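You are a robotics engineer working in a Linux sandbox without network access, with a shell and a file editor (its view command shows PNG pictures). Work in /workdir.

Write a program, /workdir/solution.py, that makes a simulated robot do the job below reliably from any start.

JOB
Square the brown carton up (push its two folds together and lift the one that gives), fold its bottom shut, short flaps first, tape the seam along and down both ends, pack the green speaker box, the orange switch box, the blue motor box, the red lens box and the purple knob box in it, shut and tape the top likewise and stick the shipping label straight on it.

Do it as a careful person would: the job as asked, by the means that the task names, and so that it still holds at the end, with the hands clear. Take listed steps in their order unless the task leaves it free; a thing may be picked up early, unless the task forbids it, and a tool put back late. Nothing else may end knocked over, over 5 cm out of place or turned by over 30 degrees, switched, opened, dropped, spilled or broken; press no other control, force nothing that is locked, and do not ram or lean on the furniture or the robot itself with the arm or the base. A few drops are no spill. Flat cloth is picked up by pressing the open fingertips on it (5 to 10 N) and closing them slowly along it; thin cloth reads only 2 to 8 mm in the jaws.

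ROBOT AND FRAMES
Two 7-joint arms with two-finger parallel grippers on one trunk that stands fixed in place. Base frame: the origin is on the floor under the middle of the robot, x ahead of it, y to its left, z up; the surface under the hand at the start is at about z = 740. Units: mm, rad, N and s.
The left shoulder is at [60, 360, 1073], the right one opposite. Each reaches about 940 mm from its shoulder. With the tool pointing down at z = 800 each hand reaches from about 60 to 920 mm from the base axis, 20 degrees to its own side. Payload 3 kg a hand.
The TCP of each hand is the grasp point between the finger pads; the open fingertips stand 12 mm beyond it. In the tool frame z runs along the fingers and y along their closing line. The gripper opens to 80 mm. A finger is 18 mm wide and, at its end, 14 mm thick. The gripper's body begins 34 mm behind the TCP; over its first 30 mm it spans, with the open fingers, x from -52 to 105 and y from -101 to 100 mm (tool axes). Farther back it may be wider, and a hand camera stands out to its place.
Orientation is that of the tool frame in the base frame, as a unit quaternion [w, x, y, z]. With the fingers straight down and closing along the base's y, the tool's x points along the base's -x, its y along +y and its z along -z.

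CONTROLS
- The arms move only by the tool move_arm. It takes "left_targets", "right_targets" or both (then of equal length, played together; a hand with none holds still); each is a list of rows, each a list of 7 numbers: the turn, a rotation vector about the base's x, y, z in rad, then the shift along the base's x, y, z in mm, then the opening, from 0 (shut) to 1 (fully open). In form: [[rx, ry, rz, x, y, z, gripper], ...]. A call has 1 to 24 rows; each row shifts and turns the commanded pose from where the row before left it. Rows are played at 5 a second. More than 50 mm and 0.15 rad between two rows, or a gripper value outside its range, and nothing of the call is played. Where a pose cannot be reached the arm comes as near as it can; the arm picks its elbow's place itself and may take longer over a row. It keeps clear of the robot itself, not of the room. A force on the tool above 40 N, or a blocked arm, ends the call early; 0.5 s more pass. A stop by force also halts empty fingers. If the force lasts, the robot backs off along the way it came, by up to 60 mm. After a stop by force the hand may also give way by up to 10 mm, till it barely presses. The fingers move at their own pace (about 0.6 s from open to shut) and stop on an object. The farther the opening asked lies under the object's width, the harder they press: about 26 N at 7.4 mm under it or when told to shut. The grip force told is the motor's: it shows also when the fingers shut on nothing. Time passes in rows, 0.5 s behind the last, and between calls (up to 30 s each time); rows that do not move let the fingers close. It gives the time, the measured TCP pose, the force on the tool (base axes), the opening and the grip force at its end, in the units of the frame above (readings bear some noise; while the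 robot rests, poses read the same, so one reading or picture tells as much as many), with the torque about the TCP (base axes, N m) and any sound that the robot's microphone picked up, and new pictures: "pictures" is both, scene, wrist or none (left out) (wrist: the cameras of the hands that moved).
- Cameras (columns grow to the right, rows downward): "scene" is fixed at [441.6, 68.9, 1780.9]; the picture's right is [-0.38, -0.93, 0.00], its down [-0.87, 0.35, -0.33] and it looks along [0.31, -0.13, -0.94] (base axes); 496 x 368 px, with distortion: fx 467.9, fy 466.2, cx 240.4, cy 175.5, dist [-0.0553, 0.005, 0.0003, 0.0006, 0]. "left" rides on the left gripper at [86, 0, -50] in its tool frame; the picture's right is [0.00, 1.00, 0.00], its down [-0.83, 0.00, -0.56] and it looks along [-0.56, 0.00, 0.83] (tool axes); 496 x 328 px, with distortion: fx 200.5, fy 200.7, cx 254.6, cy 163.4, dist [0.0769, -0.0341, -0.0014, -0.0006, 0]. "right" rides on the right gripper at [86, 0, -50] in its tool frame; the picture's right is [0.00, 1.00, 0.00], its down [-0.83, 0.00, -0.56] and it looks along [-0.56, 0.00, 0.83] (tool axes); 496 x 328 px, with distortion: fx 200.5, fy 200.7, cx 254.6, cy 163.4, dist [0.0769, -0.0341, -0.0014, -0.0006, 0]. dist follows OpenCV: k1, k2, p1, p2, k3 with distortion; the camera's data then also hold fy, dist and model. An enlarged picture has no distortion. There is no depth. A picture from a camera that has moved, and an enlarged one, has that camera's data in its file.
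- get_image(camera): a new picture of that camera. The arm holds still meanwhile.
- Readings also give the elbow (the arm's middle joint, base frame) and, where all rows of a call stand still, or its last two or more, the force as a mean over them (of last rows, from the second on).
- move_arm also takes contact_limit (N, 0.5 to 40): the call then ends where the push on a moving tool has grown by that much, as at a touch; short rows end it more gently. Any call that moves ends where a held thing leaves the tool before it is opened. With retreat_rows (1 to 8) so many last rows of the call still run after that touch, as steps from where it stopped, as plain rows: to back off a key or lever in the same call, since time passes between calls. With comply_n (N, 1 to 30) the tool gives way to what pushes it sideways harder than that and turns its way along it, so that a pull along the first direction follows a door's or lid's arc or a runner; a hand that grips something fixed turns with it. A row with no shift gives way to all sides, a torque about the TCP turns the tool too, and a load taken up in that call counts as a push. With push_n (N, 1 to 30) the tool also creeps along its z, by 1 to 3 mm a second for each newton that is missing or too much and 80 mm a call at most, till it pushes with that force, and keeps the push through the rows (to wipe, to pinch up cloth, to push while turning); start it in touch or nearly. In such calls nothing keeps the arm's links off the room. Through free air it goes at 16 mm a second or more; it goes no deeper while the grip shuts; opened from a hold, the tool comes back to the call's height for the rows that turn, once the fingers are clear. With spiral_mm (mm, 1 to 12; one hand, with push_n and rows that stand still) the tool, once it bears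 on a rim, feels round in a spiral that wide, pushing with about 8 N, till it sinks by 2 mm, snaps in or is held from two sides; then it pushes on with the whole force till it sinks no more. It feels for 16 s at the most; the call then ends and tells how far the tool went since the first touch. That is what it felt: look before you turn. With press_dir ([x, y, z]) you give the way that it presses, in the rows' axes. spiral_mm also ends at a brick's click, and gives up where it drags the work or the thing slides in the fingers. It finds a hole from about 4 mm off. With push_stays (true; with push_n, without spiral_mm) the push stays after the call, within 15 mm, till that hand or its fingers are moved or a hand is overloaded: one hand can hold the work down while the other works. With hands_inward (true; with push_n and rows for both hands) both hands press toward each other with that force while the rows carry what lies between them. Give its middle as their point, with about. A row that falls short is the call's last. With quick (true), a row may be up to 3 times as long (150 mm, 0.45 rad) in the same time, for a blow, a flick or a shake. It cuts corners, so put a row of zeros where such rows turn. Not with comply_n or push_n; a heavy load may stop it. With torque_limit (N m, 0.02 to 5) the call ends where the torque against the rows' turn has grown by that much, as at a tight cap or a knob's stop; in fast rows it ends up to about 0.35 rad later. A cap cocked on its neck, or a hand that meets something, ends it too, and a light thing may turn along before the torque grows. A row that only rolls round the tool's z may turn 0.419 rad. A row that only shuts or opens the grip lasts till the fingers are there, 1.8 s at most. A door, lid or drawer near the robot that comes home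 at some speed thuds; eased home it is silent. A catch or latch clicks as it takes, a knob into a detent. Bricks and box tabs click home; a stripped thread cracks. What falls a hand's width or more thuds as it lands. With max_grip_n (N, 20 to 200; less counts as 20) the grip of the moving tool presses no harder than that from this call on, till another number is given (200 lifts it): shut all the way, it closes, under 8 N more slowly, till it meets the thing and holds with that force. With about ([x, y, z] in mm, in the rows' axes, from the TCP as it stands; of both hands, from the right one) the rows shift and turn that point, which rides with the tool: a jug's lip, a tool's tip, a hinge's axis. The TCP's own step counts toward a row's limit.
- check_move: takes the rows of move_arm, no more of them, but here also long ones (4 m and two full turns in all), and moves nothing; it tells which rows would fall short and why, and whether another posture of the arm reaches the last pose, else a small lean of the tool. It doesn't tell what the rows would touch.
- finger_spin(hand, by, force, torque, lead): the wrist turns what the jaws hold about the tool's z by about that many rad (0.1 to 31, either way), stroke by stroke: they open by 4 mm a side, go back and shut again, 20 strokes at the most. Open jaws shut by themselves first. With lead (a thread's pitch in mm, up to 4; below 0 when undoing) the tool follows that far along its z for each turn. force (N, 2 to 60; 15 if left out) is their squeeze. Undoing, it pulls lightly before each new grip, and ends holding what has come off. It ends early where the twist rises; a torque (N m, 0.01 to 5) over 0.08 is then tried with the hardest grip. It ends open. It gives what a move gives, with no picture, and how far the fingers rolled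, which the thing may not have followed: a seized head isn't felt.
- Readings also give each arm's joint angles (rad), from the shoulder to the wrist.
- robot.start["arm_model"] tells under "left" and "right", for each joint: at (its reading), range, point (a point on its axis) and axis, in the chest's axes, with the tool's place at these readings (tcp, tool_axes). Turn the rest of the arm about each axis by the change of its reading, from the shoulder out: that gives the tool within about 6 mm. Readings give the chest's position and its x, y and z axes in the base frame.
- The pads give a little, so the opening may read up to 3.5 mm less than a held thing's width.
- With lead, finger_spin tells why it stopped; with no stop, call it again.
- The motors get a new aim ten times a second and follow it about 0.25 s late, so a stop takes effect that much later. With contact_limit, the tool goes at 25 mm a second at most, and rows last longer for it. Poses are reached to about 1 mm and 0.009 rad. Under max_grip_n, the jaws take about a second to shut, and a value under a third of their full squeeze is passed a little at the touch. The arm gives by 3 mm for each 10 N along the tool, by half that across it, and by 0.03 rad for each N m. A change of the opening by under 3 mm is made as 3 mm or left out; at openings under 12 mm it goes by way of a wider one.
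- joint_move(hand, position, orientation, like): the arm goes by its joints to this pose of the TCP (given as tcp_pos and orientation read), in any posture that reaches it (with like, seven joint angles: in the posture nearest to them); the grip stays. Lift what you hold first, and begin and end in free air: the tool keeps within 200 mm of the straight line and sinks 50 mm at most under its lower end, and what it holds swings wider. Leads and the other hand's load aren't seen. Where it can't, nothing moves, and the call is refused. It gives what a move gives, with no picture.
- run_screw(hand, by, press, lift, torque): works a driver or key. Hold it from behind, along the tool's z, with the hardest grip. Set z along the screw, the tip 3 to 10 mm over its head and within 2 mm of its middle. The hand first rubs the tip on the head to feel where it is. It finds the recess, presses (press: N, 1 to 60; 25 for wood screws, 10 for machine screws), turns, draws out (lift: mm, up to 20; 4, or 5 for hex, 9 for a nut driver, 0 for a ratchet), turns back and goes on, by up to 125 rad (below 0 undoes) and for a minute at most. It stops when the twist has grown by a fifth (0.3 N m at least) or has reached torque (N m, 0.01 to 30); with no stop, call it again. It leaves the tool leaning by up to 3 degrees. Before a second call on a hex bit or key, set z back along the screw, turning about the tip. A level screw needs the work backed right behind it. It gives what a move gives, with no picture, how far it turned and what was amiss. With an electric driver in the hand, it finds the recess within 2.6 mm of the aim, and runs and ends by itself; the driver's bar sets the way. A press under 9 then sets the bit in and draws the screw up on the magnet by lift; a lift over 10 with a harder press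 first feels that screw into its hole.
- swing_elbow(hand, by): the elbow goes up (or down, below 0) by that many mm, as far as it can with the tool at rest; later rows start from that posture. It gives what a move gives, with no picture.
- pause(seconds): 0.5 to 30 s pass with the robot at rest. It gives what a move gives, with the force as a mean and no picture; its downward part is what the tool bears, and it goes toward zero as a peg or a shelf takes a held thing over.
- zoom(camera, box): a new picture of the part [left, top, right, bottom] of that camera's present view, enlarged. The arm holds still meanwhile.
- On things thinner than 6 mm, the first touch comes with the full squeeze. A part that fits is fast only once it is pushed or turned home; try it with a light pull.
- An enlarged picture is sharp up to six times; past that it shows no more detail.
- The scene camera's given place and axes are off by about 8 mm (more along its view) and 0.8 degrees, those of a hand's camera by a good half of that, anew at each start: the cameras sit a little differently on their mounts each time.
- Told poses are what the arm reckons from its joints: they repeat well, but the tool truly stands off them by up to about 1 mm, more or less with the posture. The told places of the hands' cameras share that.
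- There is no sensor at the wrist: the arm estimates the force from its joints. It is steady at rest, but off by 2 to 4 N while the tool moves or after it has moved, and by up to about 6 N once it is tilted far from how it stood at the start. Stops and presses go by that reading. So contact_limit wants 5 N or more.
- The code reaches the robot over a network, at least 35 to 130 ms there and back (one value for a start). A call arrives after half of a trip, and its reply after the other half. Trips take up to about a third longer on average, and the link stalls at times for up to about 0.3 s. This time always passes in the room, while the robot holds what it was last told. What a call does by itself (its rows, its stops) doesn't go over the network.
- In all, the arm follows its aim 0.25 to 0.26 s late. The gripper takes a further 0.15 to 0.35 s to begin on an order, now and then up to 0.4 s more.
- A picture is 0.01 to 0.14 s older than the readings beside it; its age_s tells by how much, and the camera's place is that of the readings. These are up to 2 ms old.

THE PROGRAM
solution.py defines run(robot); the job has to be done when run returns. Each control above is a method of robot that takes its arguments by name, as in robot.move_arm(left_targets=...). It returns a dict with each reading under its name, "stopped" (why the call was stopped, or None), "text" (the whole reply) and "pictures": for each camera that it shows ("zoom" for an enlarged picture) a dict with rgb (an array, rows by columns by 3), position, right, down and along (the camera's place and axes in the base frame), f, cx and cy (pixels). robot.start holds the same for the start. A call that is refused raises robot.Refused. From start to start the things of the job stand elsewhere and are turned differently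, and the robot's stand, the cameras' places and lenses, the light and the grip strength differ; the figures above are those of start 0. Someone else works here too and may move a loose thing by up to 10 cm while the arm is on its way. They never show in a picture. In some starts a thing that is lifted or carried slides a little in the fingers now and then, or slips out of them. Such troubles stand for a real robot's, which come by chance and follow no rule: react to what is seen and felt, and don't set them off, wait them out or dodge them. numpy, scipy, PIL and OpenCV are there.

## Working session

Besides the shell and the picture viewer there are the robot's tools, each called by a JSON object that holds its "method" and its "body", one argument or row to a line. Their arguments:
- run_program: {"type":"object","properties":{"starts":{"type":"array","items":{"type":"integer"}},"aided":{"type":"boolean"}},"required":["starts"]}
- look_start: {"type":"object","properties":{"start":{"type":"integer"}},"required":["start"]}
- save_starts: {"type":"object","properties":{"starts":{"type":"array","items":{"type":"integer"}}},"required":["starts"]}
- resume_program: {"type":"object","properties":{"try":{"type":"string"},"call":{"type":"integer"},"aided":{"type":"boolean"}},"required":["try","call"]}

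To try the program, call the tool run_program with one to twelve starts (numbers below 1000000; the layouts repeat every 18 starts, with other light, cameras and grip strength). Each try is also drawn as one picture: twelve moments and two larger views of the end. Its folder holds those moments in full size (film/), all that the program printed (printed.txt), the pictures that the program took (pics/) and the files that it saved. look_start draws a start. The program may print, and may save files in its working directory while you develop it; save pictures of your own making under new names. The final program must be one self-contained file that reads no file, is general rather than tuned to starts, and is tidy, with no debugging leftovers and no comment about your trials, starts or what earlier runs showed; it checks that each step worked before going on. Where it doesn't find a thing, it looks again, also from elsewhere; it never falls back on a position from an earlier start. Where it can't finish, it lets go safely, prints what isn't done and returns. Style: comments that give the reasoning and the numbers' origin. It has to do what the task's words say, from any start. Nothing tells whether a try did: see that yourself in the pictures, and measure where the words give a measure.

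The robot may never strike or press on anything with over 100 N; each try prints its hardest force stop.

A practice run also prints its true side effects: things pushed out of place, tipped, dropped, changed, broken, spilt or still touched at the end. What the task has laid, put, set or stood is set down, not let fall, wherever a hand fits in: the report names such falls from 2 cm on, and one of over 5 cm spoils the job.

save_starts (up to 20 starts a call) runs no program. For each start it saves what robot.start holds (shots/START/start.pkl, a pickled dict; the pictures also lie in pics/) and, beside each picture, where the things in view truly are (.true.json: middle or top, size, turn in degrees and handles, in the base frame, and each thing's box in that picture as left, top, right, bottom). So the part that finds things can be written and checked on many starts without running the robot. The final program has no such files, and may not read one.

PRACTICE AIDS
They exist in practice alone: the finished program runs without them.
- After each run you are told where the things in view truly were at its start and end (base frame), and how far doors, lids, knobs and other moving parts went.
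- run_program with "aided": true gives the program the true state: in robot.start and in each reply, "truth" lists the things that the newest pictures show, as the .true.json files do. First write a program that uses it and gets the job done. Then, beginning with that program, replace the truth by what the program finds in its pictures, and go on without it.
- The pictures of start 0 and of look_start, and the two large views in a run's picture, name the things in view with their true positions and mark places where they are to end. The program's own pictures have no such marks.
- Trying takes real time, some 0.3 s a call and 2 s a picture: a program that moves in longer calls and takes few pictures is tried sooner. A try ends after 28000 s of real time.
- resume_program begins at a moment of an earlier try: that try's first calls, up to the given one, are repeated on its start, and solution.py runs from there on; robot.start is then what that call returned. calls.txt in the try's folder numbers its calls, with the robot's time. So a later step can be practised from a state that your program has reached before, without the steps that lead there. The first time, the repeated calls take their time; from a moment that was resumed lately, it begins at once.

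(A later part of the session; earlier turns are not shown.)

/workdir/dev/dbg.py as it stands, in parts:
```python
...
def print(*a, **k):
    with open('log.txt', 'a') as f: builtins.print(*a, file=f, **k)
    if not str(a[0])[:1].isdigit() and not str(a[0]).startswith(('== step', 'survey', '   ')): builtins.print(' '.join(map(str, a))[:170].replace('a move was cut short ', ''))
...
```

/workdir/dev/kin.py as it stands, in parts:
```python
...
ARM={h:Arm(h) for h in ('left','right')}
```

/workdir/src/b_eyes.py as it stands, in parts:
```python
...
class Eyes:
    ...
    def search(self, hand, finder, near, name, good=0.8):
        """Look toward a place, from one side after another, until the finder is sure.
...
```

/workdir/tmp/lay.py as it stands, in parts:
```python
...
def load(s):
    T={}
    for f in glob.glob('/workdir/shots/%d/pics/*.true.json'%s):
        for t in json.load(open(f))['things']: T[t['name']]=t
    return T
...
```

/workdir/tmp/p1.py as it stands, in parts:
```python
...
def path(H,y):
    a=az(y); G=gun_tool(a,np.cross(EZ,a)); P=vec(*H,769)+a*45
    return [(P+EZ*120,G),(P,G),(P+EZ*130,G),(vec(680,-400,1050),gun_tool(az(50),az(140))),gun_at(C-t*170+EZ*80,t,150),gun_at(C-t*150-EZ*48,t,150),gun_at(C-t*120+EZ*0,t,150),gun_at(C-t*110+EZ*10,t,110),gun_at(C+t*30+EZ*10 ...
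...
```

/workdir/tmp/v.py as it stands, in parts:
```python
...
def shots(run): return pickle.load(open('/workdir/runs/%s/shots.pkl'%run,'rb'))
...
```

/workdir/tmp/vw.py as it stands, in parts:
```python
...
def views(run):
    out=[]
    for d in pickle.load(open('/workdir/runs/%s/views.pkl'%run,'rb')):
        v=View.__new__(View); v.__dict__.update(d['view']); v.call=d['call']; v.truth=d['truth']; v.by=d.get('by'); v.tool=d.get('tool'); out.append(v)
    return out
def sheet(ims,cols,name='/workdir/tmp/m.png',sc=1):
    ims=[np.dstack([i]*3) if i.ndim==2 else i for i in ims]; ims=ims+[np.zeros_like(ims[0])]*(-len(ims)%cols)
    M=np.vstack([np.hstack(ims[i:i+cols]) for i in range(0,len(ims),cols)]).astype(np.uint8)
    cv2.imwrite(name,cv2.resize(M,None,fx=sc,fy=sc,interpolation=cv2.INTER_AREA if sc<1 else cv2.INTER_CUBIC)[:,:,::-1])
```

```bash
cd /workdir; cat dev/dbg.py; cat dev/mock.py; cat dev/kin.py; cat dev/x.py dev/x.sh; cat tmp/ed.py tmp/vw.py tmp/p5.py
```

```text
# ---- dev only
import pickle, os, traceback
np.set_printoptions(precision=1, suppress=True, linewidth=200)
EYES = []; TRUTH = {}; SHOTS = []; CALLS = [0]; VERBOSE = True
import builtins
def print(*a, **k):
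    with open('log.txt', 'a') as f: builtins.print(*a, file=f, **k)
    if not str(a[0])[:1].isdigit() and not str(a[0]).startswith(('== step', 'survey', '   ')): builtins.print(' '.join(map(str, a))[:170].replace('a move was cut short ', ''))
_note = Arms.note
def note(self, reply):
    CALLS[0] += 1
    for t in reply.get('truth') or []: TRUTH[t['name']] = t
    if 'out of reach' in reply['text'] or reply.get('stopped'):
        print('   !', CALLS[0], (reply.get('stopped') or '')[:110], [l[l.find('row'):][:100] for l in reply['text'].split('\n') if 'out of reach' in l])
        for h in HANDS: print('     ', h, vec(*reply[h + '_tcp_pos']), 'F', vec(*reply[h + '_contact_force']), 'T', np.round(reply[h + '_torque'], 2), 'q', *np.round(reply[h + '_joint angles'], 2))
    return _note(self, reply)
Arms.note = note
_init = Arms.__init__
def init(self, robot):
    _init(self, robot)
    for t in robot.start.get('truth') or []: TRUTH[t['name']] = t
    for h in HANDS:
        if robot.start[h + '_finger_force'] > 5: self.grip[h] = 0.0
Arms.__init__ = init
def angles():
    out = []
    for n, t in TRUTH.items():
        if 'now' in t and ('wall' not in n or 'left' in n): out.append(''.join(w[0] for w in n.replace('brown carton ', '').replace('back', 'Back').split()) + '=%d' % t['now'])
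    c = TRUTH.get('brown carton')
    return ' '.join(sorted(out)) + (' | %s %s yaw %s' % (true_centre(), vec(*c['centre'][:2]), c['yaw']) if c else '')
def true_centre():
    a, b = TRUTH.get('brown carton'), TRUTH.get('brown carton back wall')
    return (vec(*a['centre']) + vec(*b['centre'])) / 2 if a and b else None
def peek(arms, cam='scene'):
    return arms.note(arms.robot.get_image(camera=cam))['pictures'][cam]
def peeked(arms):
    if TRUTH and VERBOSE: peek(arms); return angles()
    return ''
def J(arms, h): return np.array2string(np.array(arms.reading[h + '_joint angles']), precision=2)
def proj(pic, P):
    d = np.asarray(P, float) - pic['position']; z = d @ pic['along']; x = d @ pic['right'] / z; y = d @ pic['down'] / z
    k = pic.get('dist', np.zeros(5)); r2 = x * x + y * y; s = 1 + k[0] * r2 + k[1] * r2 * r2
    return np.stack([pic['f'] * x * s + pic['cx'], pic.get('fy', pic['f']) * y * s + pic['cy']], -1)
def zoom(arms, P, size, cam='scene'):
    pic = peek(arms, cam); c = proj(pic, P); H, W = pic['rgb'].shape[:2]
    hh = size * H / W; l = min(max(c[0] - size / 2, 0), W - size); t = min(max(c[1] - hh / 2, 0), H - hh)
    arms.note(arms.robot.zoom(camera=cam, box=[int(l), int(t), int(l + size), int(t + hh)]))
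def say(arms, tag, *more):
    print(CALLS[0], tag, 'L', arms.force('left'), 'R', arms.force('right'), arms.sounds, *more); arms.sounds = ''
def piv(arms):
    if not TRUTH: return ''
    peek(arms, 'right'); g = TRUTH['red tape gun']; M = gun_axes(EX, EY) @ arms.axes('right').T
    c = M @ (vec(*g['centre']) - arms.position('right')); h = M @ (vec(*g['handles'][0]) - arms.position('right')); d = c - h
    return 'piv %.1f h %s' % (np.degrees(np.arctan2(d[1], d[0])) - 10.3, h)
def gun_truth():
    g = TRUTH.get('red tape gun'); return g and vec(*g['handles'][0][:2], g['yaw'])
def box_truth(colour):
    for n, t in TRUTH.items():
        if n.startswith(colour) and n.endswith('box'): return vec(*t['centre'], t['yaw'], t['tilt'])
def check(tag, job):
    print(tag, 'label', job.label, TRUTH.get('shipping label', {}).get('centre'), 'gun', job.gun, gun_truth(), 'flat', job.flat, job.boxes)
def lab(arms, cam='scene'):
    if not TRUTH: return ''
    if cam in HANDS: EYES[0].view(cam)
    elif cam: peek(arms, cam)
    t = TRUTH.get('shipping label'); return t and vec(*t['centre'], t['yaw'], t['tilt'])
_view = Eyes.view
def view(self, hand):
    v = _view(self, hand); SHOTS.append(dict(call=CALLS[0], view=dict(v.__dict__), truth=dict(TRUTH), tool=(self.arms.position(hand), self.arms.axes(hand)), by=[f.name for f in traceback.extract_stack()[-5:-1]])); return v
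Eyes.view = view
def note_contrast(c): print(CALLS[0], 'tape', (c * 100).astype(int))
def drive(robot, first=0, last=99, state=None):
    job = Job(robot); states = {}; EYES.append(job.eyes)
    if state:
        old = pickle.load(open('/workdir/runs/%s/states.pkl' % state, 'rb'))[first] if isinstance(state, str) else state
        for k, v in old.items():
            if k == 'errors': job.eyes.errors = v
            elif k == 'calls': CALLS[0] = v
            elif k == 'aim': job.arms.aim = v
            elif k == 'grip': job.arms.grip = v
            elif k == 'carton': job.carton = v and Carton(*v)
            else: setattr(job, k, v)
    try:
        for k, (_, step) in list(enumerate(job.steps()))[first:last]:
            c = job.carton
            states[k] = pickle.loads(pickle.dumps(dict({n: v for n, v in job.__dict__.items() if n not in ('arms', 'eyes')}, errors=job.eyes.errors, calls=CALLS[0],
                aim=job.arms.aim, grip=job.arms.grip, carton=c and (c.centre, c.seam, c.foot, c.flaps))))
            print('== step', k, 'from call', CALLS[0], 't', job.arms.reading['t']); step()
    except Exception as e:
        print('TROUBLE', CALLS[0], repr(e)[:160], [(f.name, f.lineno) for f in traceback.extract_tb(e.__traceback__)][1:4])
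    else: print('DONE', job.flaws, angles(), lab(job.arms, None))
    finally:
        pickle.dump(states, open('states.pkl', 'wb')); pickle.dump(SHOTS, open('views.pkl', 'wb'))
    return job
"""Kinematic stand-in for the robot: follows rows by min-norm IK, logs margins and clearances."""
import sys; sys.path.insert(0,'/workdir/dev')
import numpy as np, traceback
from scipy.spatial.transform import Rotation as Rot
from kin import ARM, rodr
from plan import jac, logm
def seg(a,b,n): return a+(b-a)*np.linspace(0,1,n)[:,None]
HANDPTS=np.array([(0,y,z,20) for y in np.linspace(-81,81,7) for z in (-56,-90)]+[(-35,0,-62,18),(93,0,-67,19),(55,0,-85,10),(0,0,-15,14)])
def spheres(h,q):
    p,R,P,A=ARM[h].fk(q,True)
    S=[np.c_[seg(P[1],P[3],6),np.full(6,62)],np.c_[seg(P[3],P[5],10),np.linspace(62,52,10)],np.c_[seg(P[5],p-R[:,2]*207,3),np.full(3,52)],
       np.c_[seg(p-R[:,2]*240,p-R[:,2]*140,4),np.full(4,45)],np.c_[p+HANDPTS[:,:3]@R.T,HANDPTS[:,3]]]
    return np.vstack(S),P
def clear(qL,qR):
    a,_=spheres('left',qL); b,_=spheres('right',qR)
    d=np.linalg.norm(a[:,None,:3]-b[None,:,:3],axis=2)-a[:,None,3]-b[None,:,3]
    i,j=np.unravel_index(d.argmin(),d.shape); return d.min(),i,j
class Refused(Exception): pass
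class Mock:
    Refused=Refused
    def __init__(s,qL=(0.134,-0.072,0.127,2.152,0.01,1.061,0.255),qR=(0.141,0.201,0.082,1.953,-0.019,0.988,0.232)):
        s.q={'left':np.array(qL,float),'right':np.array(qR,float)}; s.g={'left':1,'right':1}; s.log=[]; s.t=0
        s.cmd={h:ARM[h].fk(s.q[h]) for h in s.q}; s.start=s.reply()
    def reply(s):
        r={'text':'','stopped':None,'pictures':{},'t':s.t}
        for h in s.q:
            p,R=s.cmd[h]; x,y,z,w=Rot.from_matrix(R).as_quat()
            r.update({h+'_tcp_pos':list(p),h+'_orientation':[w,x,y,z],h+'_contact_force':[0,0,0],h+'_grip_width':80*s.g[h],h+'_finger_force':0,h+'_joint angles':list(s.q[h]),h+'_torque':[0,0,0]})
        return r
    def where(s):
        return '/'.join('%s:%d'%(f.name,f.lineno) for f in traceback.extract_stack() if f.filename.endswith(('solution.py','prog')) and f.name not in ('<lambda>','move','one','shift','set_grip','posture','call','rise','run','<module>'))
    def measure(s,st,hands):
        for h in hands:
            A=ARM[h]; q=s.q[h]; a,B,J,P=jac(A,q); m=A.margin(q); S,_=spheres(h,q)
            v=dict(mar=m.min(),sig=np.linalg.svd(J,compute_uv=False)[-1],err=-np.linalg.norm(a-s.cmd[h][0]),ey=-abs(P[3][1]),low=(S[:23,2]-S[:23,3]).min())
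            for k,x in v.items():
                if x<st[h].get(k,1e9):
                    st[h][k]=x
                    if k=='mar': st[h]['j']=m.argmin()+1
        c=clear(s.q['left'],s.q['right'])
        if c[0]<st['clear'][0]: st['clear']=c
    def move_arm(s,left_targets=None,right_targets=None,**k):
        T={h:t for h,t in (('left',left_targets),('right',right_targets)) if t}; st={'clear':(1e9,),**{h:{} for h in T}}
        for i in range(len(next(iter(T.values())))):
            for h,t in T.items():
                r=np.array(t[i]); p,R=s.cmd[h]; s.g[h]=r[6]; q=s.q[h]
                for f in (.5,1):
                    p1=p+r[3:6]*f; R1=Rot.from_rotvec(r[:3]*f).as_matrix()@R
                    for it in range(12):
                        a,B,J,P=jac(ARM[h],q); e=np.r_[(p1-a)/1000,logm(R1@B.T)]
                        if np.abs(e).max()<3e-4: break
                        q=np.clip(q+J.T@np.linalg.solve(J@J.T+1e-4*np.eye(6),e),*ARM[h].rng.T)
                s.q[h]=q; s.cmd[h]=(p1,R1)
            s.measure(st,T); s.t+=.2
        s.t+=.5; s.log.append((s.where(),st,{h:s.q[h].copy() for h in T})); return s.reply()
    def joint_move(s,hand,position,orientation,like):
        w,x,y,z=orientation; R=Rot.from_quat([x,y,z,w]).as_matrix(); p=np.array(position)
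        q,e,r=ARM[hand].ik(p,R,np.array(like,float),null=0); q0=s.q[hand]; p0=s.cmd[hand][0]; st={'clear':(1e9,),hand:{}}; dev=0; sink=0
        for f in np.linspace(0,1,12):
            s.q[hand]=q0+(q-q0)*f; s.cmd[hand]=ARM[hand].fk(s.q[hand]); s.measure(st,[hand])
            dev=max(dev,np.linalg.norm(s.cmd[hand][0]-(p0+(p-p0)*f))); sink=max(sink,min(p0[2],p[2])-s.cmd[hand][0][2])
        s.cmd[hand]=(p,R); s.measure(st,[hand]); s.t+=3
        s.log.append((s.where()+' JOINT dev %d sink %d'%(dev,sink),st,{hand:q.copy()})); return s.reply()
    def pause(s,seconds): s.t+=seconds; return s.reply()
    def get_image(s,camera): r=s.reply(); r['pictures']={camera:None}; return r
    def report(s,all=False,mar=.15,sig=.06,cl=25):
        for w,st,q in s.log:
            bad=st['clear'][0]<cl or any(v['mar']<mar or v['sig']<sig or v['err']<-3 or v['ey']<-550 or v['low']<810 for h,v in st.items() if h!='clear')
            if all or bad: print(w.split('/')[-1],'clear %d (%d,%d)'%st['clear'],*['| %s mar %.2f(q%d) sig %.3f err %d ey %d low %d %s'%(h[0],v['mar'],v['j'],v['sig'],-v['err'],-v['ey'],v['low'],np.round(q[h],2)) for h,v in st.items() if h!='clear'])
def load(*files):
    g={'say':lambda *a:0,'peek':lambda *a:0,'angles':lambda:'','J':lambda *a:'','zoom':lambda *a:0,'print':lambda *a,**k:0}
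    for f in files: exec(compile(open('/workdir/'+f).read(),f+'.prog','exec'),g)
    return g
import pickle, numpy as np
from scipy.spatial.transform import Rotation as Rot
from scipy.optimize import least_squares
AM=pickle.load(open('/workdir/shots/0/start.pkl','rb'))['arm_model']
CH=np.array([0,0,1073.])
def rodr(a,t):
    K=np.array([[0,-a[2],a[1]],[a[2],0,-a[0]],[-a[1],a[0],0]])
    return np.eye(3)+np.sin(t)*K+(1-np.cos(t))*K@K
class Arm:
    def __init__(s,h):
        m=AM[h]; s.at=np.array(m['at']); s.rng=np.array(m['range']); s.P=np.array(m['point'])+CH
        s.A=np.array(m['axis']); s.A/=np.linalg.norm(s.A,axis=1)[:,None]
        s.tcp=np.array(m['tcp'])+CH; s.R=Rot.from_matrix(np.array(m['tool_axes']).T).as_matrix()
    def fk(s,q,full=False):
        R=np.eye(3); t=np.zeros(3); P=[];A=[]
        for i in range(7):
            P.append(R@s.P[i]+t); A.append(R@s.A[i])
            Q=rodr(s.A[i],q[i]-s.at[i]); t=t+R@(s.P[i]-Q@s.P[i]); R=R@Q
        if full: return R@s.tcp+t,R@s.R,np.array(P),np.array(A)
        return R@s.tcp+t,R@s.R
    def ik(s,p,R,q0=None,it=100,mar=0.03,null=0.1):
        q=(s.at if q0 is None else q0).copy(); mid=s.rng.mean(1); half=(s.rng[:,1]-s.rng[:,0])/2
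        for k in range(it):
            a,B,P,A=s.fk(q,True)
            e=np.r_[(p-a)/300,Rot.from_matrix(R@B.T).as_rotvec()]
            if np.linalg.norm(e)<1e-4 and k>10: break
            J=np.vstack([np.cross(A,a-P).T/300,A.T])
            Ji=J.T@np.linalg.inv(J@J.T+1e-3*np.eye(6))
            u=(q-mid)/half
            dq=Ji@e+(np.eye(7)-np.linalg.pinv(J)@J)@(-null*u**5*(k<it*0.7))
            n=np.abs(dq).max()
            if n>0.3: dq*=0.3/n
            q=np.clip(q+dq,s.rng[:,0]+mar,s.rng[:,1]-mar)
        a,B=s.fk(q)
        return q,np.linalg.norm(p-a),np.linalg.norm(Rot.from_matrix(R@B.T).as_rotvec())
    def margin(s,q): return np.minimum(q-s.rng[:,0],s.rng[:,1]-q)
    def best(s,p,R,n=20,seed=0):
        rs=np.random.RandomState(seed); out=[]
        for k in range(n):
            q0=s.at if k==0 else s.rng[:,0]+rs.rand(7)*(s.rng[:,1]-s.rng[:,0])
            q,e,r=s.ik(p,R,q0)
            if e<2 and r<0.02: out.append((s.margin(q).min(),q))
        return sorted(out,key=lambda x:-x[0])
ARM={h:Arm(h) for h in ('left','right')}


def run(robot):
    job = Job(robot)
    old = pickle.load(open('/workdir/runs/059_start12/states.pkl', 'rb'))[17]
    job.eyes.errors = old['errors']; job.label = old['label']; job.spot = old['spot']
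    job.carton = Carton(vec(636, -5, 0), 115.5, 54.0)
    try:
        job.see_standing(SHUT_END, SHUT)
        job.put_label()
    except Exception as e:
        import traceback; print('TROUBLE', CALLS[0], repr(e)[:160], [(f.name, f.lineno) for f in traceback.extract_tb(e.__traceback__)][1:4])
    pickle.dump(SHOTS, open('views.pkl', 'wb'))
#!/bin/bash
cd /workdir; dev/mk.sh src/a_core.py src/b_eyes.py src/c_carton.py src/d_tape.py src/e_boxes.py src/f_label.py src/g_job.py dev/dbg.py ${1:-dev/x.py}
def sub(f,a,b,n=1):
    f='/workdir/'+f; s=open(f).read(); assert s.count(a)==n,(f,a[:80],s.count(a)); open(f,'w').write(s.replace(a,b))
def between(f,a,b,new):
    "replace from the start of a up to (not including) b"
    f='/workdir/'+f; s=open(f).read(); assert s.count(a)==1,(f,a,s.count(a)); i=s.index(a); j=s.index(b,i+len(a)) if b else len(s); open(f,'w').write(s[:i]+new+s[j:])
import pickle,sys,time,numpy as np,cv2
for f in ('a_core','b_eyes','c_carton','d_tape','e_boxes','f_label'): exec(open('/workdir/src/%s.py'%f).read())
say=note_contrast=lambda *a:None
np.set_printoptions(precision=1,suppress=True,linewidth=200)
def views(run):
    out=[]
    for d in pickle.load(open('/workdir/runs/%s/views.pkl'%run,'rb')):
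        v=View.__new__(View); v.__dict__.update(d['view']); v.call=d['call']; v.truth=d['truth']; v.by=d.get('by'); v.tool=d.get('tool'); out.append(v)
    return out
def sheet(ims,cols,name='/workdir/tmp/m.png',sc=1):
    ims=[np.dstack([i]*3) if i.ndim==2 else i for i in ims]; ims=ims+[np.zeros_like(ims[0])]*(-len(ims)%cols)
    M=np.vstack([np.hstack(ims[i:i+cols]) for i in range(0,len(ims),cols)]).astype(np.uint8)
    cv2.imwrite(name,cv2.resize(M,None,fx=sc,fy=sc,interpolation=cv2.INTER_AREA if sc<1 else cv2.INTER_CUBIC)[:,:,::-1])
import sys; sys.path.insert(0,'/workdir/dev'); sys.path.insert(0,'/workdir/tmp')
from mock import *
import mock, lay
import pickle
GUN={}
for s in range(12):
    for d in pickle.load(open('/workdir/runs/056_start%d/shots.pkl'%s,'rb')):
        for t in d['truth'].values():
            if 'gun' in t['name']: GUN[s]=(*t['handles'][0][:2],t['yaw'])
def setup(s=12,gun=None,spotx=None):
    g=load(*['src/%s.py'%f for f in ('a_core','b_eyes','c_carton','d_tape','e_boxes','f_label','g_job')])
    for n in ('peeked','piv','gun_truth','box_truth','check','lab'): g[n]=lambda *a:''
    T=lay.load(s); vec=g['vec']; m=Mock(); job=g['Job'](m)
    g['Eyes'].view=lambda self,h:None; g['calibrate']=lambda v:None
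    def survey():
        job.eyes.survey()
        job.boxes={n.split()[0]:vec(*t['centre'][:2],t['yaw']) for n,t in T.items() if n.endswith(' box')}
        job.gun=vec(*(gun or GUN.get(s,(585,-438,10)))); job.flat=vec(*T['brown carton']['centre'][:2],T['brown carton']['yaw']); job.label=vec(*T['shipping label']['centre'][:2],T['shipping label']['yaw']+90)
        job.spot=vec(spotx or np.clip(job.label[0]-235,630,660),-5,0)
    job.survey=survey
    g['find_box']=lambda v,c:(job.boxes[c],1); g['find_label']=lambda v,*a:(job.label,1); g['find_gun']=lambda v:(job.gun,1); g['find_card']=lambda v,sh,guess:(guess,1)
    g['still_there']=g['is_packed']=lambda *a:True; g['bare_spots']=lambda *a:0
    def width(h):
        n=[f.name for f in traceback.extract_stack()]
        return 3.2 if 'pinch_card' in n else 22 if h=='right' and 'tape_half' in n else .4 if 'put_label' in n else 0 if 'draw_back' in n else 48
    job.arms.width=width
    class Rip(str):
        def __contains__(s,x): return True
    note=job.arms.note
    def note2(r): r=note(r); job.arms.sounds=Rip(); return r
    job.arms.note=note2
    return g,m,job
if __name__=='__main__':
    g,m,job=setup(int(sys.argv[1]))
    for k,(nm,st) in enumerate(job.steps()):
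        n=len(m.log); st(); L=m.log; m.log=L[n:]; print('== step',k,nm,len(m.log),'calls t',int(m.t)); m.report(cl=30); m.log=L
```

```bash
cd /workdir; cat > tmp/g1.py <<'E'
from vw import *
ims=[]
for s in (0,1,5,9,10,17):
    V=views('063_start%d'%s); n=0
    for v in V:
        g=v.truth.get('red tape gun')
        if g and v.hand=='right' and 'search' in v.by and g['tilt']>20 and n<2:
            n+=1; ims.append(v.rgb); print(s,v.call,g['centre'],g['yaw'],g['tilt'],g['handles'],g['size'])
sheet(ims,3)
E
cd tmp; python g1.py; cd ..; for s in 0 1 5 9 10 17; do echo == $s; grep -n -A2 "left the tool" runs/063_start$s/log.txt | grep -A2 "!" | grep right | cut -c1-150; done
```

```text
0 702 [821.0, -269.0, 794.0] 135.0 90 [[888.0, -336.0, 787.0]] [307.0, 125.0, 58.0]
0 704 [821.0, -269.0, 794.0] 135.0 90 [[888.0, -336.0, 787.0]] [307.0, 125.0, 58.0]
9 578 [804.0, -315.0, 789.0] 99.0 90 [[819.0, -408.0, 772.0]] [307.0, 125.0, 58.0]
9 580 [804.0, -315.0, 789.0] 99.0 90 [[819.0, -408.0, 772.0]] [307.0, 125.0, 58.0]
10 544 [851.0, -313.0, 782.0] 99.0 147 [[851.0, -407.0, 765.0]] [307.0, 125.0, 58.0]
10 546 [851.0, -313.0, 782.0] 99.0 147 [[851.0, -407.0, 765.0]] [307.0, 125.0, 58.0]
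17 444 [855.0, -314.0, 786.0] 91.0 134 [[844.0, -406.0, 765.0]] [307.0, 125.0, 58.0]
17 446 [855.0, -314.0, 786.0] 91.0 134 [[844.0, -406.0, 765.0]] [307.0, 125.0, 58.0]
== 0
130:   ! 615 stopped in row 3 (right hand): the held thing left the tool; the commanded pose is now the measured one []
132-      right [ 714.1 -112.3 1081.2] F [-1.7 -2.5 -1.4] T [ 0.6 -0.1  0.2] q 1.63 1.23 -1.61 2.08 2.41 1.04 -1.08
== 1
244-      right [ 607.1 -302.2 1080.9] F [-0.8  0.1 -0.5] T [ 0.  -0.1  0.2] q -0.04 -0.02 0.06 2.08 0.35 1.07 -1.63
381:   ! 1676 stopped in row 4 (right hand): the held thing left the tool; the commanded pose is now the measured one []
383-      right [ 631.8 -477.4  809.5] F [ 0.  -2.3  2.7] T [ 0.2 -0.   0.5] q 0.94 1.06 -1.15 2.17 1.88 0.9 1.55
385:   ! 1677 stopped in row 1 (right hand): the held thing left the tool; the commanded pose is now the measured one []
387-      right [ 631.6 -477.5  809.6] F [ 0.6 -1.4  0.9] T [ 0.2 -0.   0.4] q 0.94 1.06 -1.15 2.17 1.88 0.9 1.55
== 5
100:   ! 470 stopped in row 19 (right hand): the held thing left the tool; the commanded pose is now the measured one []
102-      right [ 771.9 -322.  1092.4] F [3.1 2.7 2. ] T [-0.5  0.3  0.1] q 1.14 0.94 -1.5 1.98 2.24 1.28 -0.5
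== 9
117:   ! 559 stopped in row 22 (right hand): the held thing left the tool; the commanded pose is now the measured one []
119-      right [ 802.5 -307.7 1098.6] F [ 2.3 -0.3 -2.3] T [0.2 0.1 0.3] q 0.92 0.78 -1.26 1.82 2.16 1.31 -0.85
== 10
96:   ! 457 stopped in row 8 (right hand): the held thing left the tool; the commanded pose is now the measured one []
98-      right [ 720.7 -368.4 1067. ] F [-0.4  1.1  1.6] T [-0.4 -0.1 -0.3] q 1.22 1.02 -1.64 2.03 1.78 1.25 0.7
== 17
78:   ! 358 stopped in row 8 (right hand): the held thing left the tool; the commanded pose is now the measured one []
80-      right [ 719.6 -369.  1067.8] F [-1.5  1.3  1.5] T [-0.3  0.2  0. ] q 1.24 0.78 -1.54 2.04 1.64 1.02 0.62
140-      right [ 639.2 -299.3 1081. ] F [-1.   1.2  1.4] T [-0.3  0.1  0.2] q -0.09 0.08 0.11 1.97 0.34 1.08 -1.62
```

View /workdir/tmp/m.png

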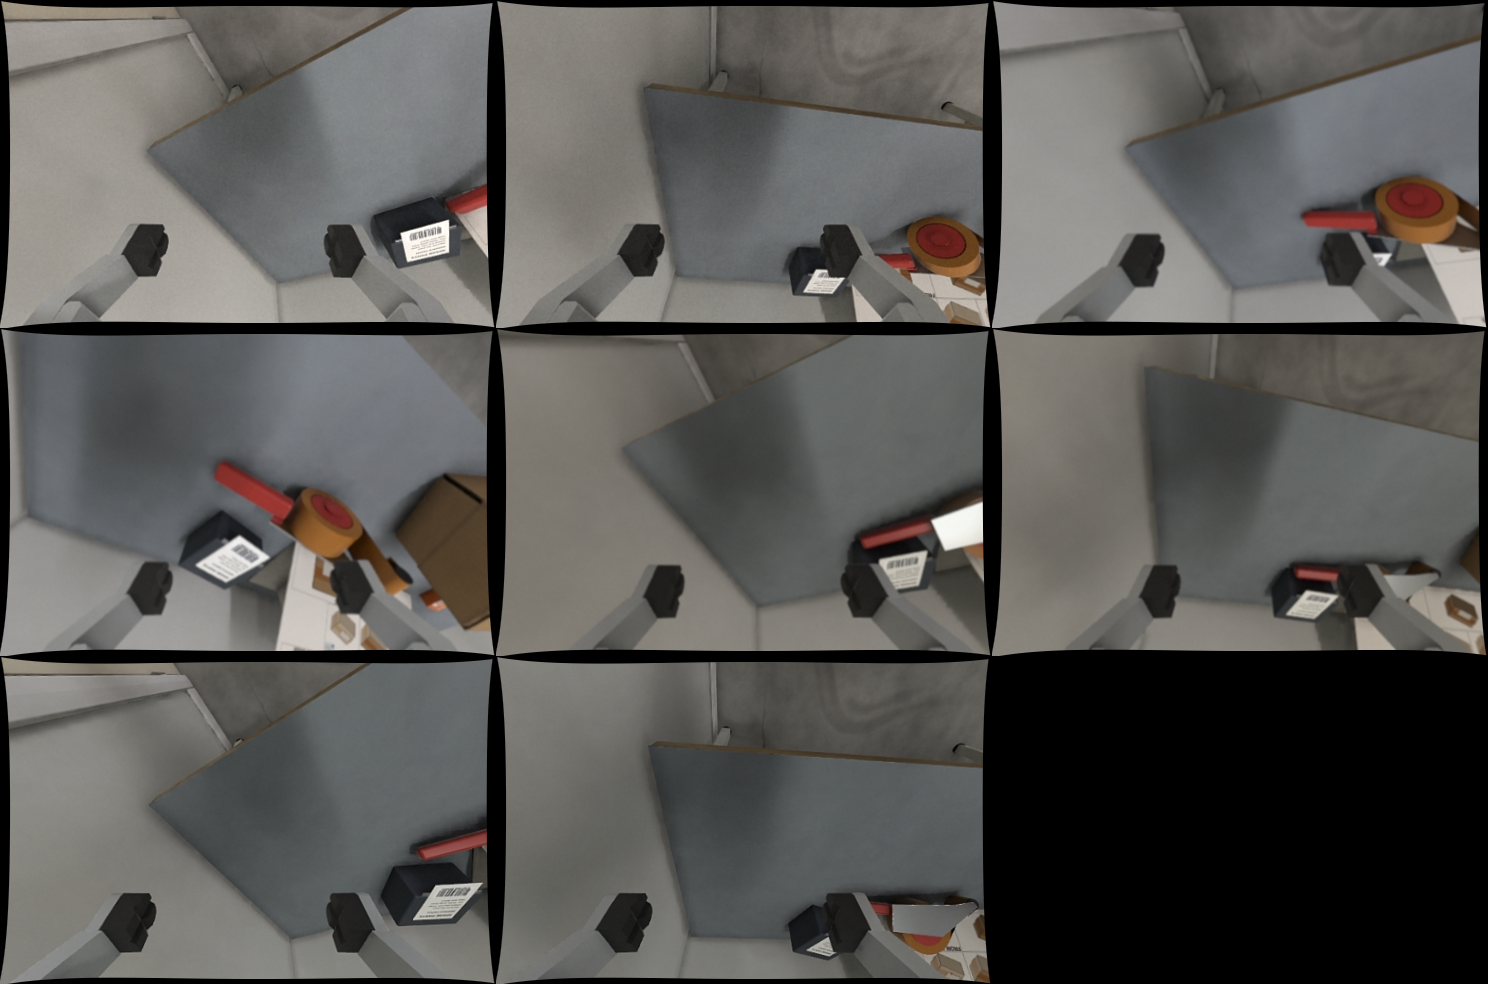

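```bash
cd /workdir; cat dev/plan.py; cat tmp/lay.py; cat > tmp/g2.py <<'E'
import sys; sys.path.insert(0,'/workdir/dev'); sys.path.insert(0,'/workdir/tmp')
import lay, p5, numpy as np
from kin import ARM
print(ARM['right'].rng.T)
for s in range(18):
    T=lay.load(s)
    print(s, p5.GUN.get(s), [(n[:12],t.get('centre'),t.get('size'),t.get('yaw')) for n,t in T.items() if 'feeder' in n or 'gun' in n and s>11])
E
python tmp/g2.py
```

```text
import sys; sys.path.insert(0,'/workdir/dev')
from kin import *
from lib0 import vec,unit,rot,frame,DOWN,EX,EY,EZ,gun_at,gun_tool
np.set_printoptions(precision=2,suppress=True,linewidth=200)
def jac(A,q):
    a,B,P,X=A.fk(q,True); return a,B,np.vstack([np.cross(X,a-P).T/1000,X.T]),P
def logm(R):
    c=np.clip((np.trace(R)-1)/2,-1,1); t=np.arccos(c); v=np.array([R[2,1]-R[1,2],R[0,2]-R[2,0],R[1,0]-R[0,1]])/2
    return v*(t/np.sin(t) if 1e-6<t<3.1 else 1) if t<3.1 else Rot.from_matrix(R).as_rotvec()
def follow(h,q,poses,verbose=False):
    """min-norm following; returns q, worst margin, worst sigma, max |elbow y|, min elbow z, error"""
    A=ARM[h]; mar=9; sig=9; ey=0; ez=9e9; err=0; ex=9e9
    for p1,R1 in poses:
        p0,R0=A.fk(q); rv=logm(R1@R0.T); n=int(max(np.linalg.norm(p1-p0)/30,np.linalg.norm(rv)/0.1))+1
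        for i in range(1,n+1):
            p=p0+(p1-p0)*i/n; R=rodr(rv/(np.linalg.norm(rv)+1e-12),np.linalg.norm(rv)*i/n)@R0
            for it in range(2):
                a,B,J,P=jac(A,q); e=np.r_[(p-a)/1000,logm(R@B.T)]
                q=q+J.T@np.linalg.solve(J@J.T+1e-5*np.eye(6),e)
            mar=min(mar,A.margin(q).min()); sig=min(sig,np.linalg.svd(J,compute_uv=False)[-1]); ey=max(ey,abs(P[3][1])); ez=min(ez,P[3][2]); ex=min(ex,P[3][0])
        err=max(err,np.linalg.norm(A.fk(q)[0]-p1))
        if verbose: print('  ',p1.round(),q,'mar %.2f sig %.3f'%(A.margin(q).min(),np.linalg.svd(J,compute_uv=False)[-1]),'elbow',P[3].round(),'wrist',P[5].round())
        if err>5: break
    return q,mar,sig,ey,ez,err
def starts(h,p,R,n=40,seed=0):
    A=ARM[h]; rs=np.random.RandomState(seed); out=[]
    for k in range(n):
        q0=A.rng[:,0]+rs.rand(7)*(A.rng[:,1]-A.rng[:,0]); q0[:4]=[rs.uniform(-1.5,1.5),rs.uniform(-.3,1.2),rs.uniform(-1.5,1.5),2]
        q,e,r=A.ik(p,R,q0,it=40,null=0)
        if e<2 and r<0.02 and all(np.abs(q-o).max()>0.25 for o in out): out.append(q)
    return out
def search(h,poses,n=40,ey_max=540,ez_min=1000,top=1,verbose=False):
    res=[]
    for q0 in starts(h,*poses[0],n=n):
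        q,mar,sig,ey,ez,err=follow(h,q0,poses)
        if err<5 and ey<ey_max and ez>ez_min: res.append((min(mar,sig*8),mar,sig,ey,ez,q0))
    res.sort(key=lambda r:-r[0])
    if verbose and res: follow(h,res[0][-1],poses,True)
    return ['mar %.2f sig %.3f ey %d ez %d q0 %s'%r[1:] for r in res[:top]]
import json,glob,numpy as np,cv2
def load(s):
    T={}
    for f in glob.glob('/workdir/shots/%d/pics/*.true.json'%s):
        for t in json.load(open(f))['things']: T[t['name']]=t
    return T
if __name__=='__main__':
  for s in range(18):
    T=load(s); lf=T.get('leaflet')
    print(s, lf and (lf['centre'][:2],lf['yaw']), [(int(t['centre'][0]),int(t['centre'][1]),int(t['yaw'])%180) for n,t in T.items() if n.endswith(' box')], [n for n in T if not n.startswith('brown') and not n.endswith(' box') and n not in('shipping label',)])
[[-2.86 -1.73 -2.86  0.1  -2.86 -0.58 -3.65]
 [ 2.86  1.73  2.86  3.04  2.86  3.12  2.08]]
0 None []
1 (585.0, -489.0, 10.0) []
2 (599.0, -586.0, 16.0) []
3 (620.0, -506.0, -2.0) []
4 (639.0, -501.0, 2.0) []
5 None []
6 (639.0, -514.0, 8.0) []
7 (687.0, -487.0, -6.0) []
8 (593.0, -553.0, 10.0) []
9 (634.0, -538.0, 10.0) []
10 None []
11 (588.0, -514.0, 11.0) []
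12 None []
13 None []
14 None [('red tape gun', [674.0, -456.0, 769.0], [307.0, 125.0, 58.0], 10.0), ('label feeder', [896.0, -295.0, 777.0], [120.0, 118.0, 75.0], -90.0)]
15 None []
16 None []
17 None []
```

```bash
cd /workdir; cat > tmp/g3.py <<'E'
import pickle,glob,re,numpy as np,json
D={}
def take(s,t):
    d=D.setdefault(s%18,{})
    if 'gun' in t['name'] and 'gun' not in d: d['gun']=(*t['handles'][0][:2],t['yaw'])
    if 'feeder' in t['name'] and 'feeder' not in d: d['feeder']=(*t['centre'][:2],t['yaw'])
    if t['name']=='shipping label' and 'label' not in d: d['label']=(*t['centre'][:2],t['yaw'])
    if ('board' in t['name'] or 'leaflet' in t['name']) and 'board' not in d: d['board']=(*t['centre'][:2],t['yaw'])
for f in sorted(glob.glob('/workdir/runs/*/shots.pkl')+glob.glob('/workdir/runs/05[7-9]*/views.pkl')+glob.glob('/workdir/runs/06[13]*/views.pkl')):
    s=int(re.search(r'start(\d+)',f).group(1))
    for d in pickle.load(open(f,'rb'))[:10]:
        for t in d['truth'].values(): take(s,t)
for s in range(18):
    for f in glob.glob('/workdir/shots/%d/pics/*.true.json'%s):
        for t in json.load(open(f))['things']: take(s,t)
    print(s,D[s])
pickle.dump(D,open('/workdir/tmp/lay.pkl','wb'))
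E
python tmp/g3.py; ls runs | tail -30
```

```text
0 {'label': (943.0, -450.0, -88.0), 'board': (1006.0, -157.0, -87.0)}
1 {'label': (870.0, -295.0, -90.0), 'gun': (585.0, -489.0, 10.0), 'feeder': (896.0, -295.0, -90.0)}
2 {'label': (908.0, -352.0, -80.0), 'gun': (599.0, -586.0, 16.0)}
3 {'label': (887.0, -343.0, -88.0), 'feeder': (913.0, -342.0, -88.0), 'gun': (620.0, -506.0, -2.0), 'board': (956.0, -36.0, -88.0)}
4 {'label': (931.0, -307.0, -87.0), 'gun': (639.0, -501.0, 2.0), 'board': (949.0, 28.0, -93.0)}
5 {'label': (897.0, -354.0, -86.0), 'board': (953.0, -36.0, -85.0)}
6 {'label': (870.0, -295.0, -90.0), 'feeder': (896.0, -295.0, -90.0), 'gun': (639.0, -514.0, 8.0)}
7 {'label': (894.0, -304.0, -87.0), 'feeder': (920.0, -303.0, -87.0), 'gun': (687.0, -487.0, -6.0), 'board': (955.0, -3.0, -85.0)}
8 {'label': (907.0, -381.0, -91.0), 'gun': (593.0, -553.0, 10.0)}
9 {'label': (947.0, -366.0, -105.0), 'gun': (634.0, -538.0, 10.0)}
10 {'label': (907.0, -422.0, -94.0), 'board': (963.0, -96.0, -93.0)}
11 {'label': (904.0, -318.0, -104.0), 'gun': (588.0, -514.0, 11.0), 'feeder': (929.0, -324.0, -104.0), 'board': (974.0, -5.0, -91.0)}
12 {'label': (870.0, -245.0, -90.0), 'gun': (585.0, -439.0, 10.0), 'feeder': (896.0, -245.0, -90.0), 'board': (981.0, 50.0, -90.0)}
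13 {'label': (947.0, -395.0, -90.0)}
14 {'label': (870.0, -295.0, -90.0), 'gun': (585.0, -489.0, 10.0), 'feeder': (896.0, -295.0, -90.0)}
15 {'label': (915.0, -356.0, -108.0)}
16 {'label': (925.0, -417.0, -97.0)}
17 {'label': (930.0, -463.0, -115.0), 'board': (965.0, -155.0, -91.0)}
056_start11
056_start2
056_start3
056_start4
056_start5
056_start6
056_start7
056_start8
056_start9
057_start12
058_start12
059_start12
060_start12
061_start0
061_start13
061_start17
061_start3
061_start7
061_start9
062_start12
063_start0
063_start1
063_start10
063_start13
063_start17
063_start2
063_start4
063_start5
063_start7
063_start9
```

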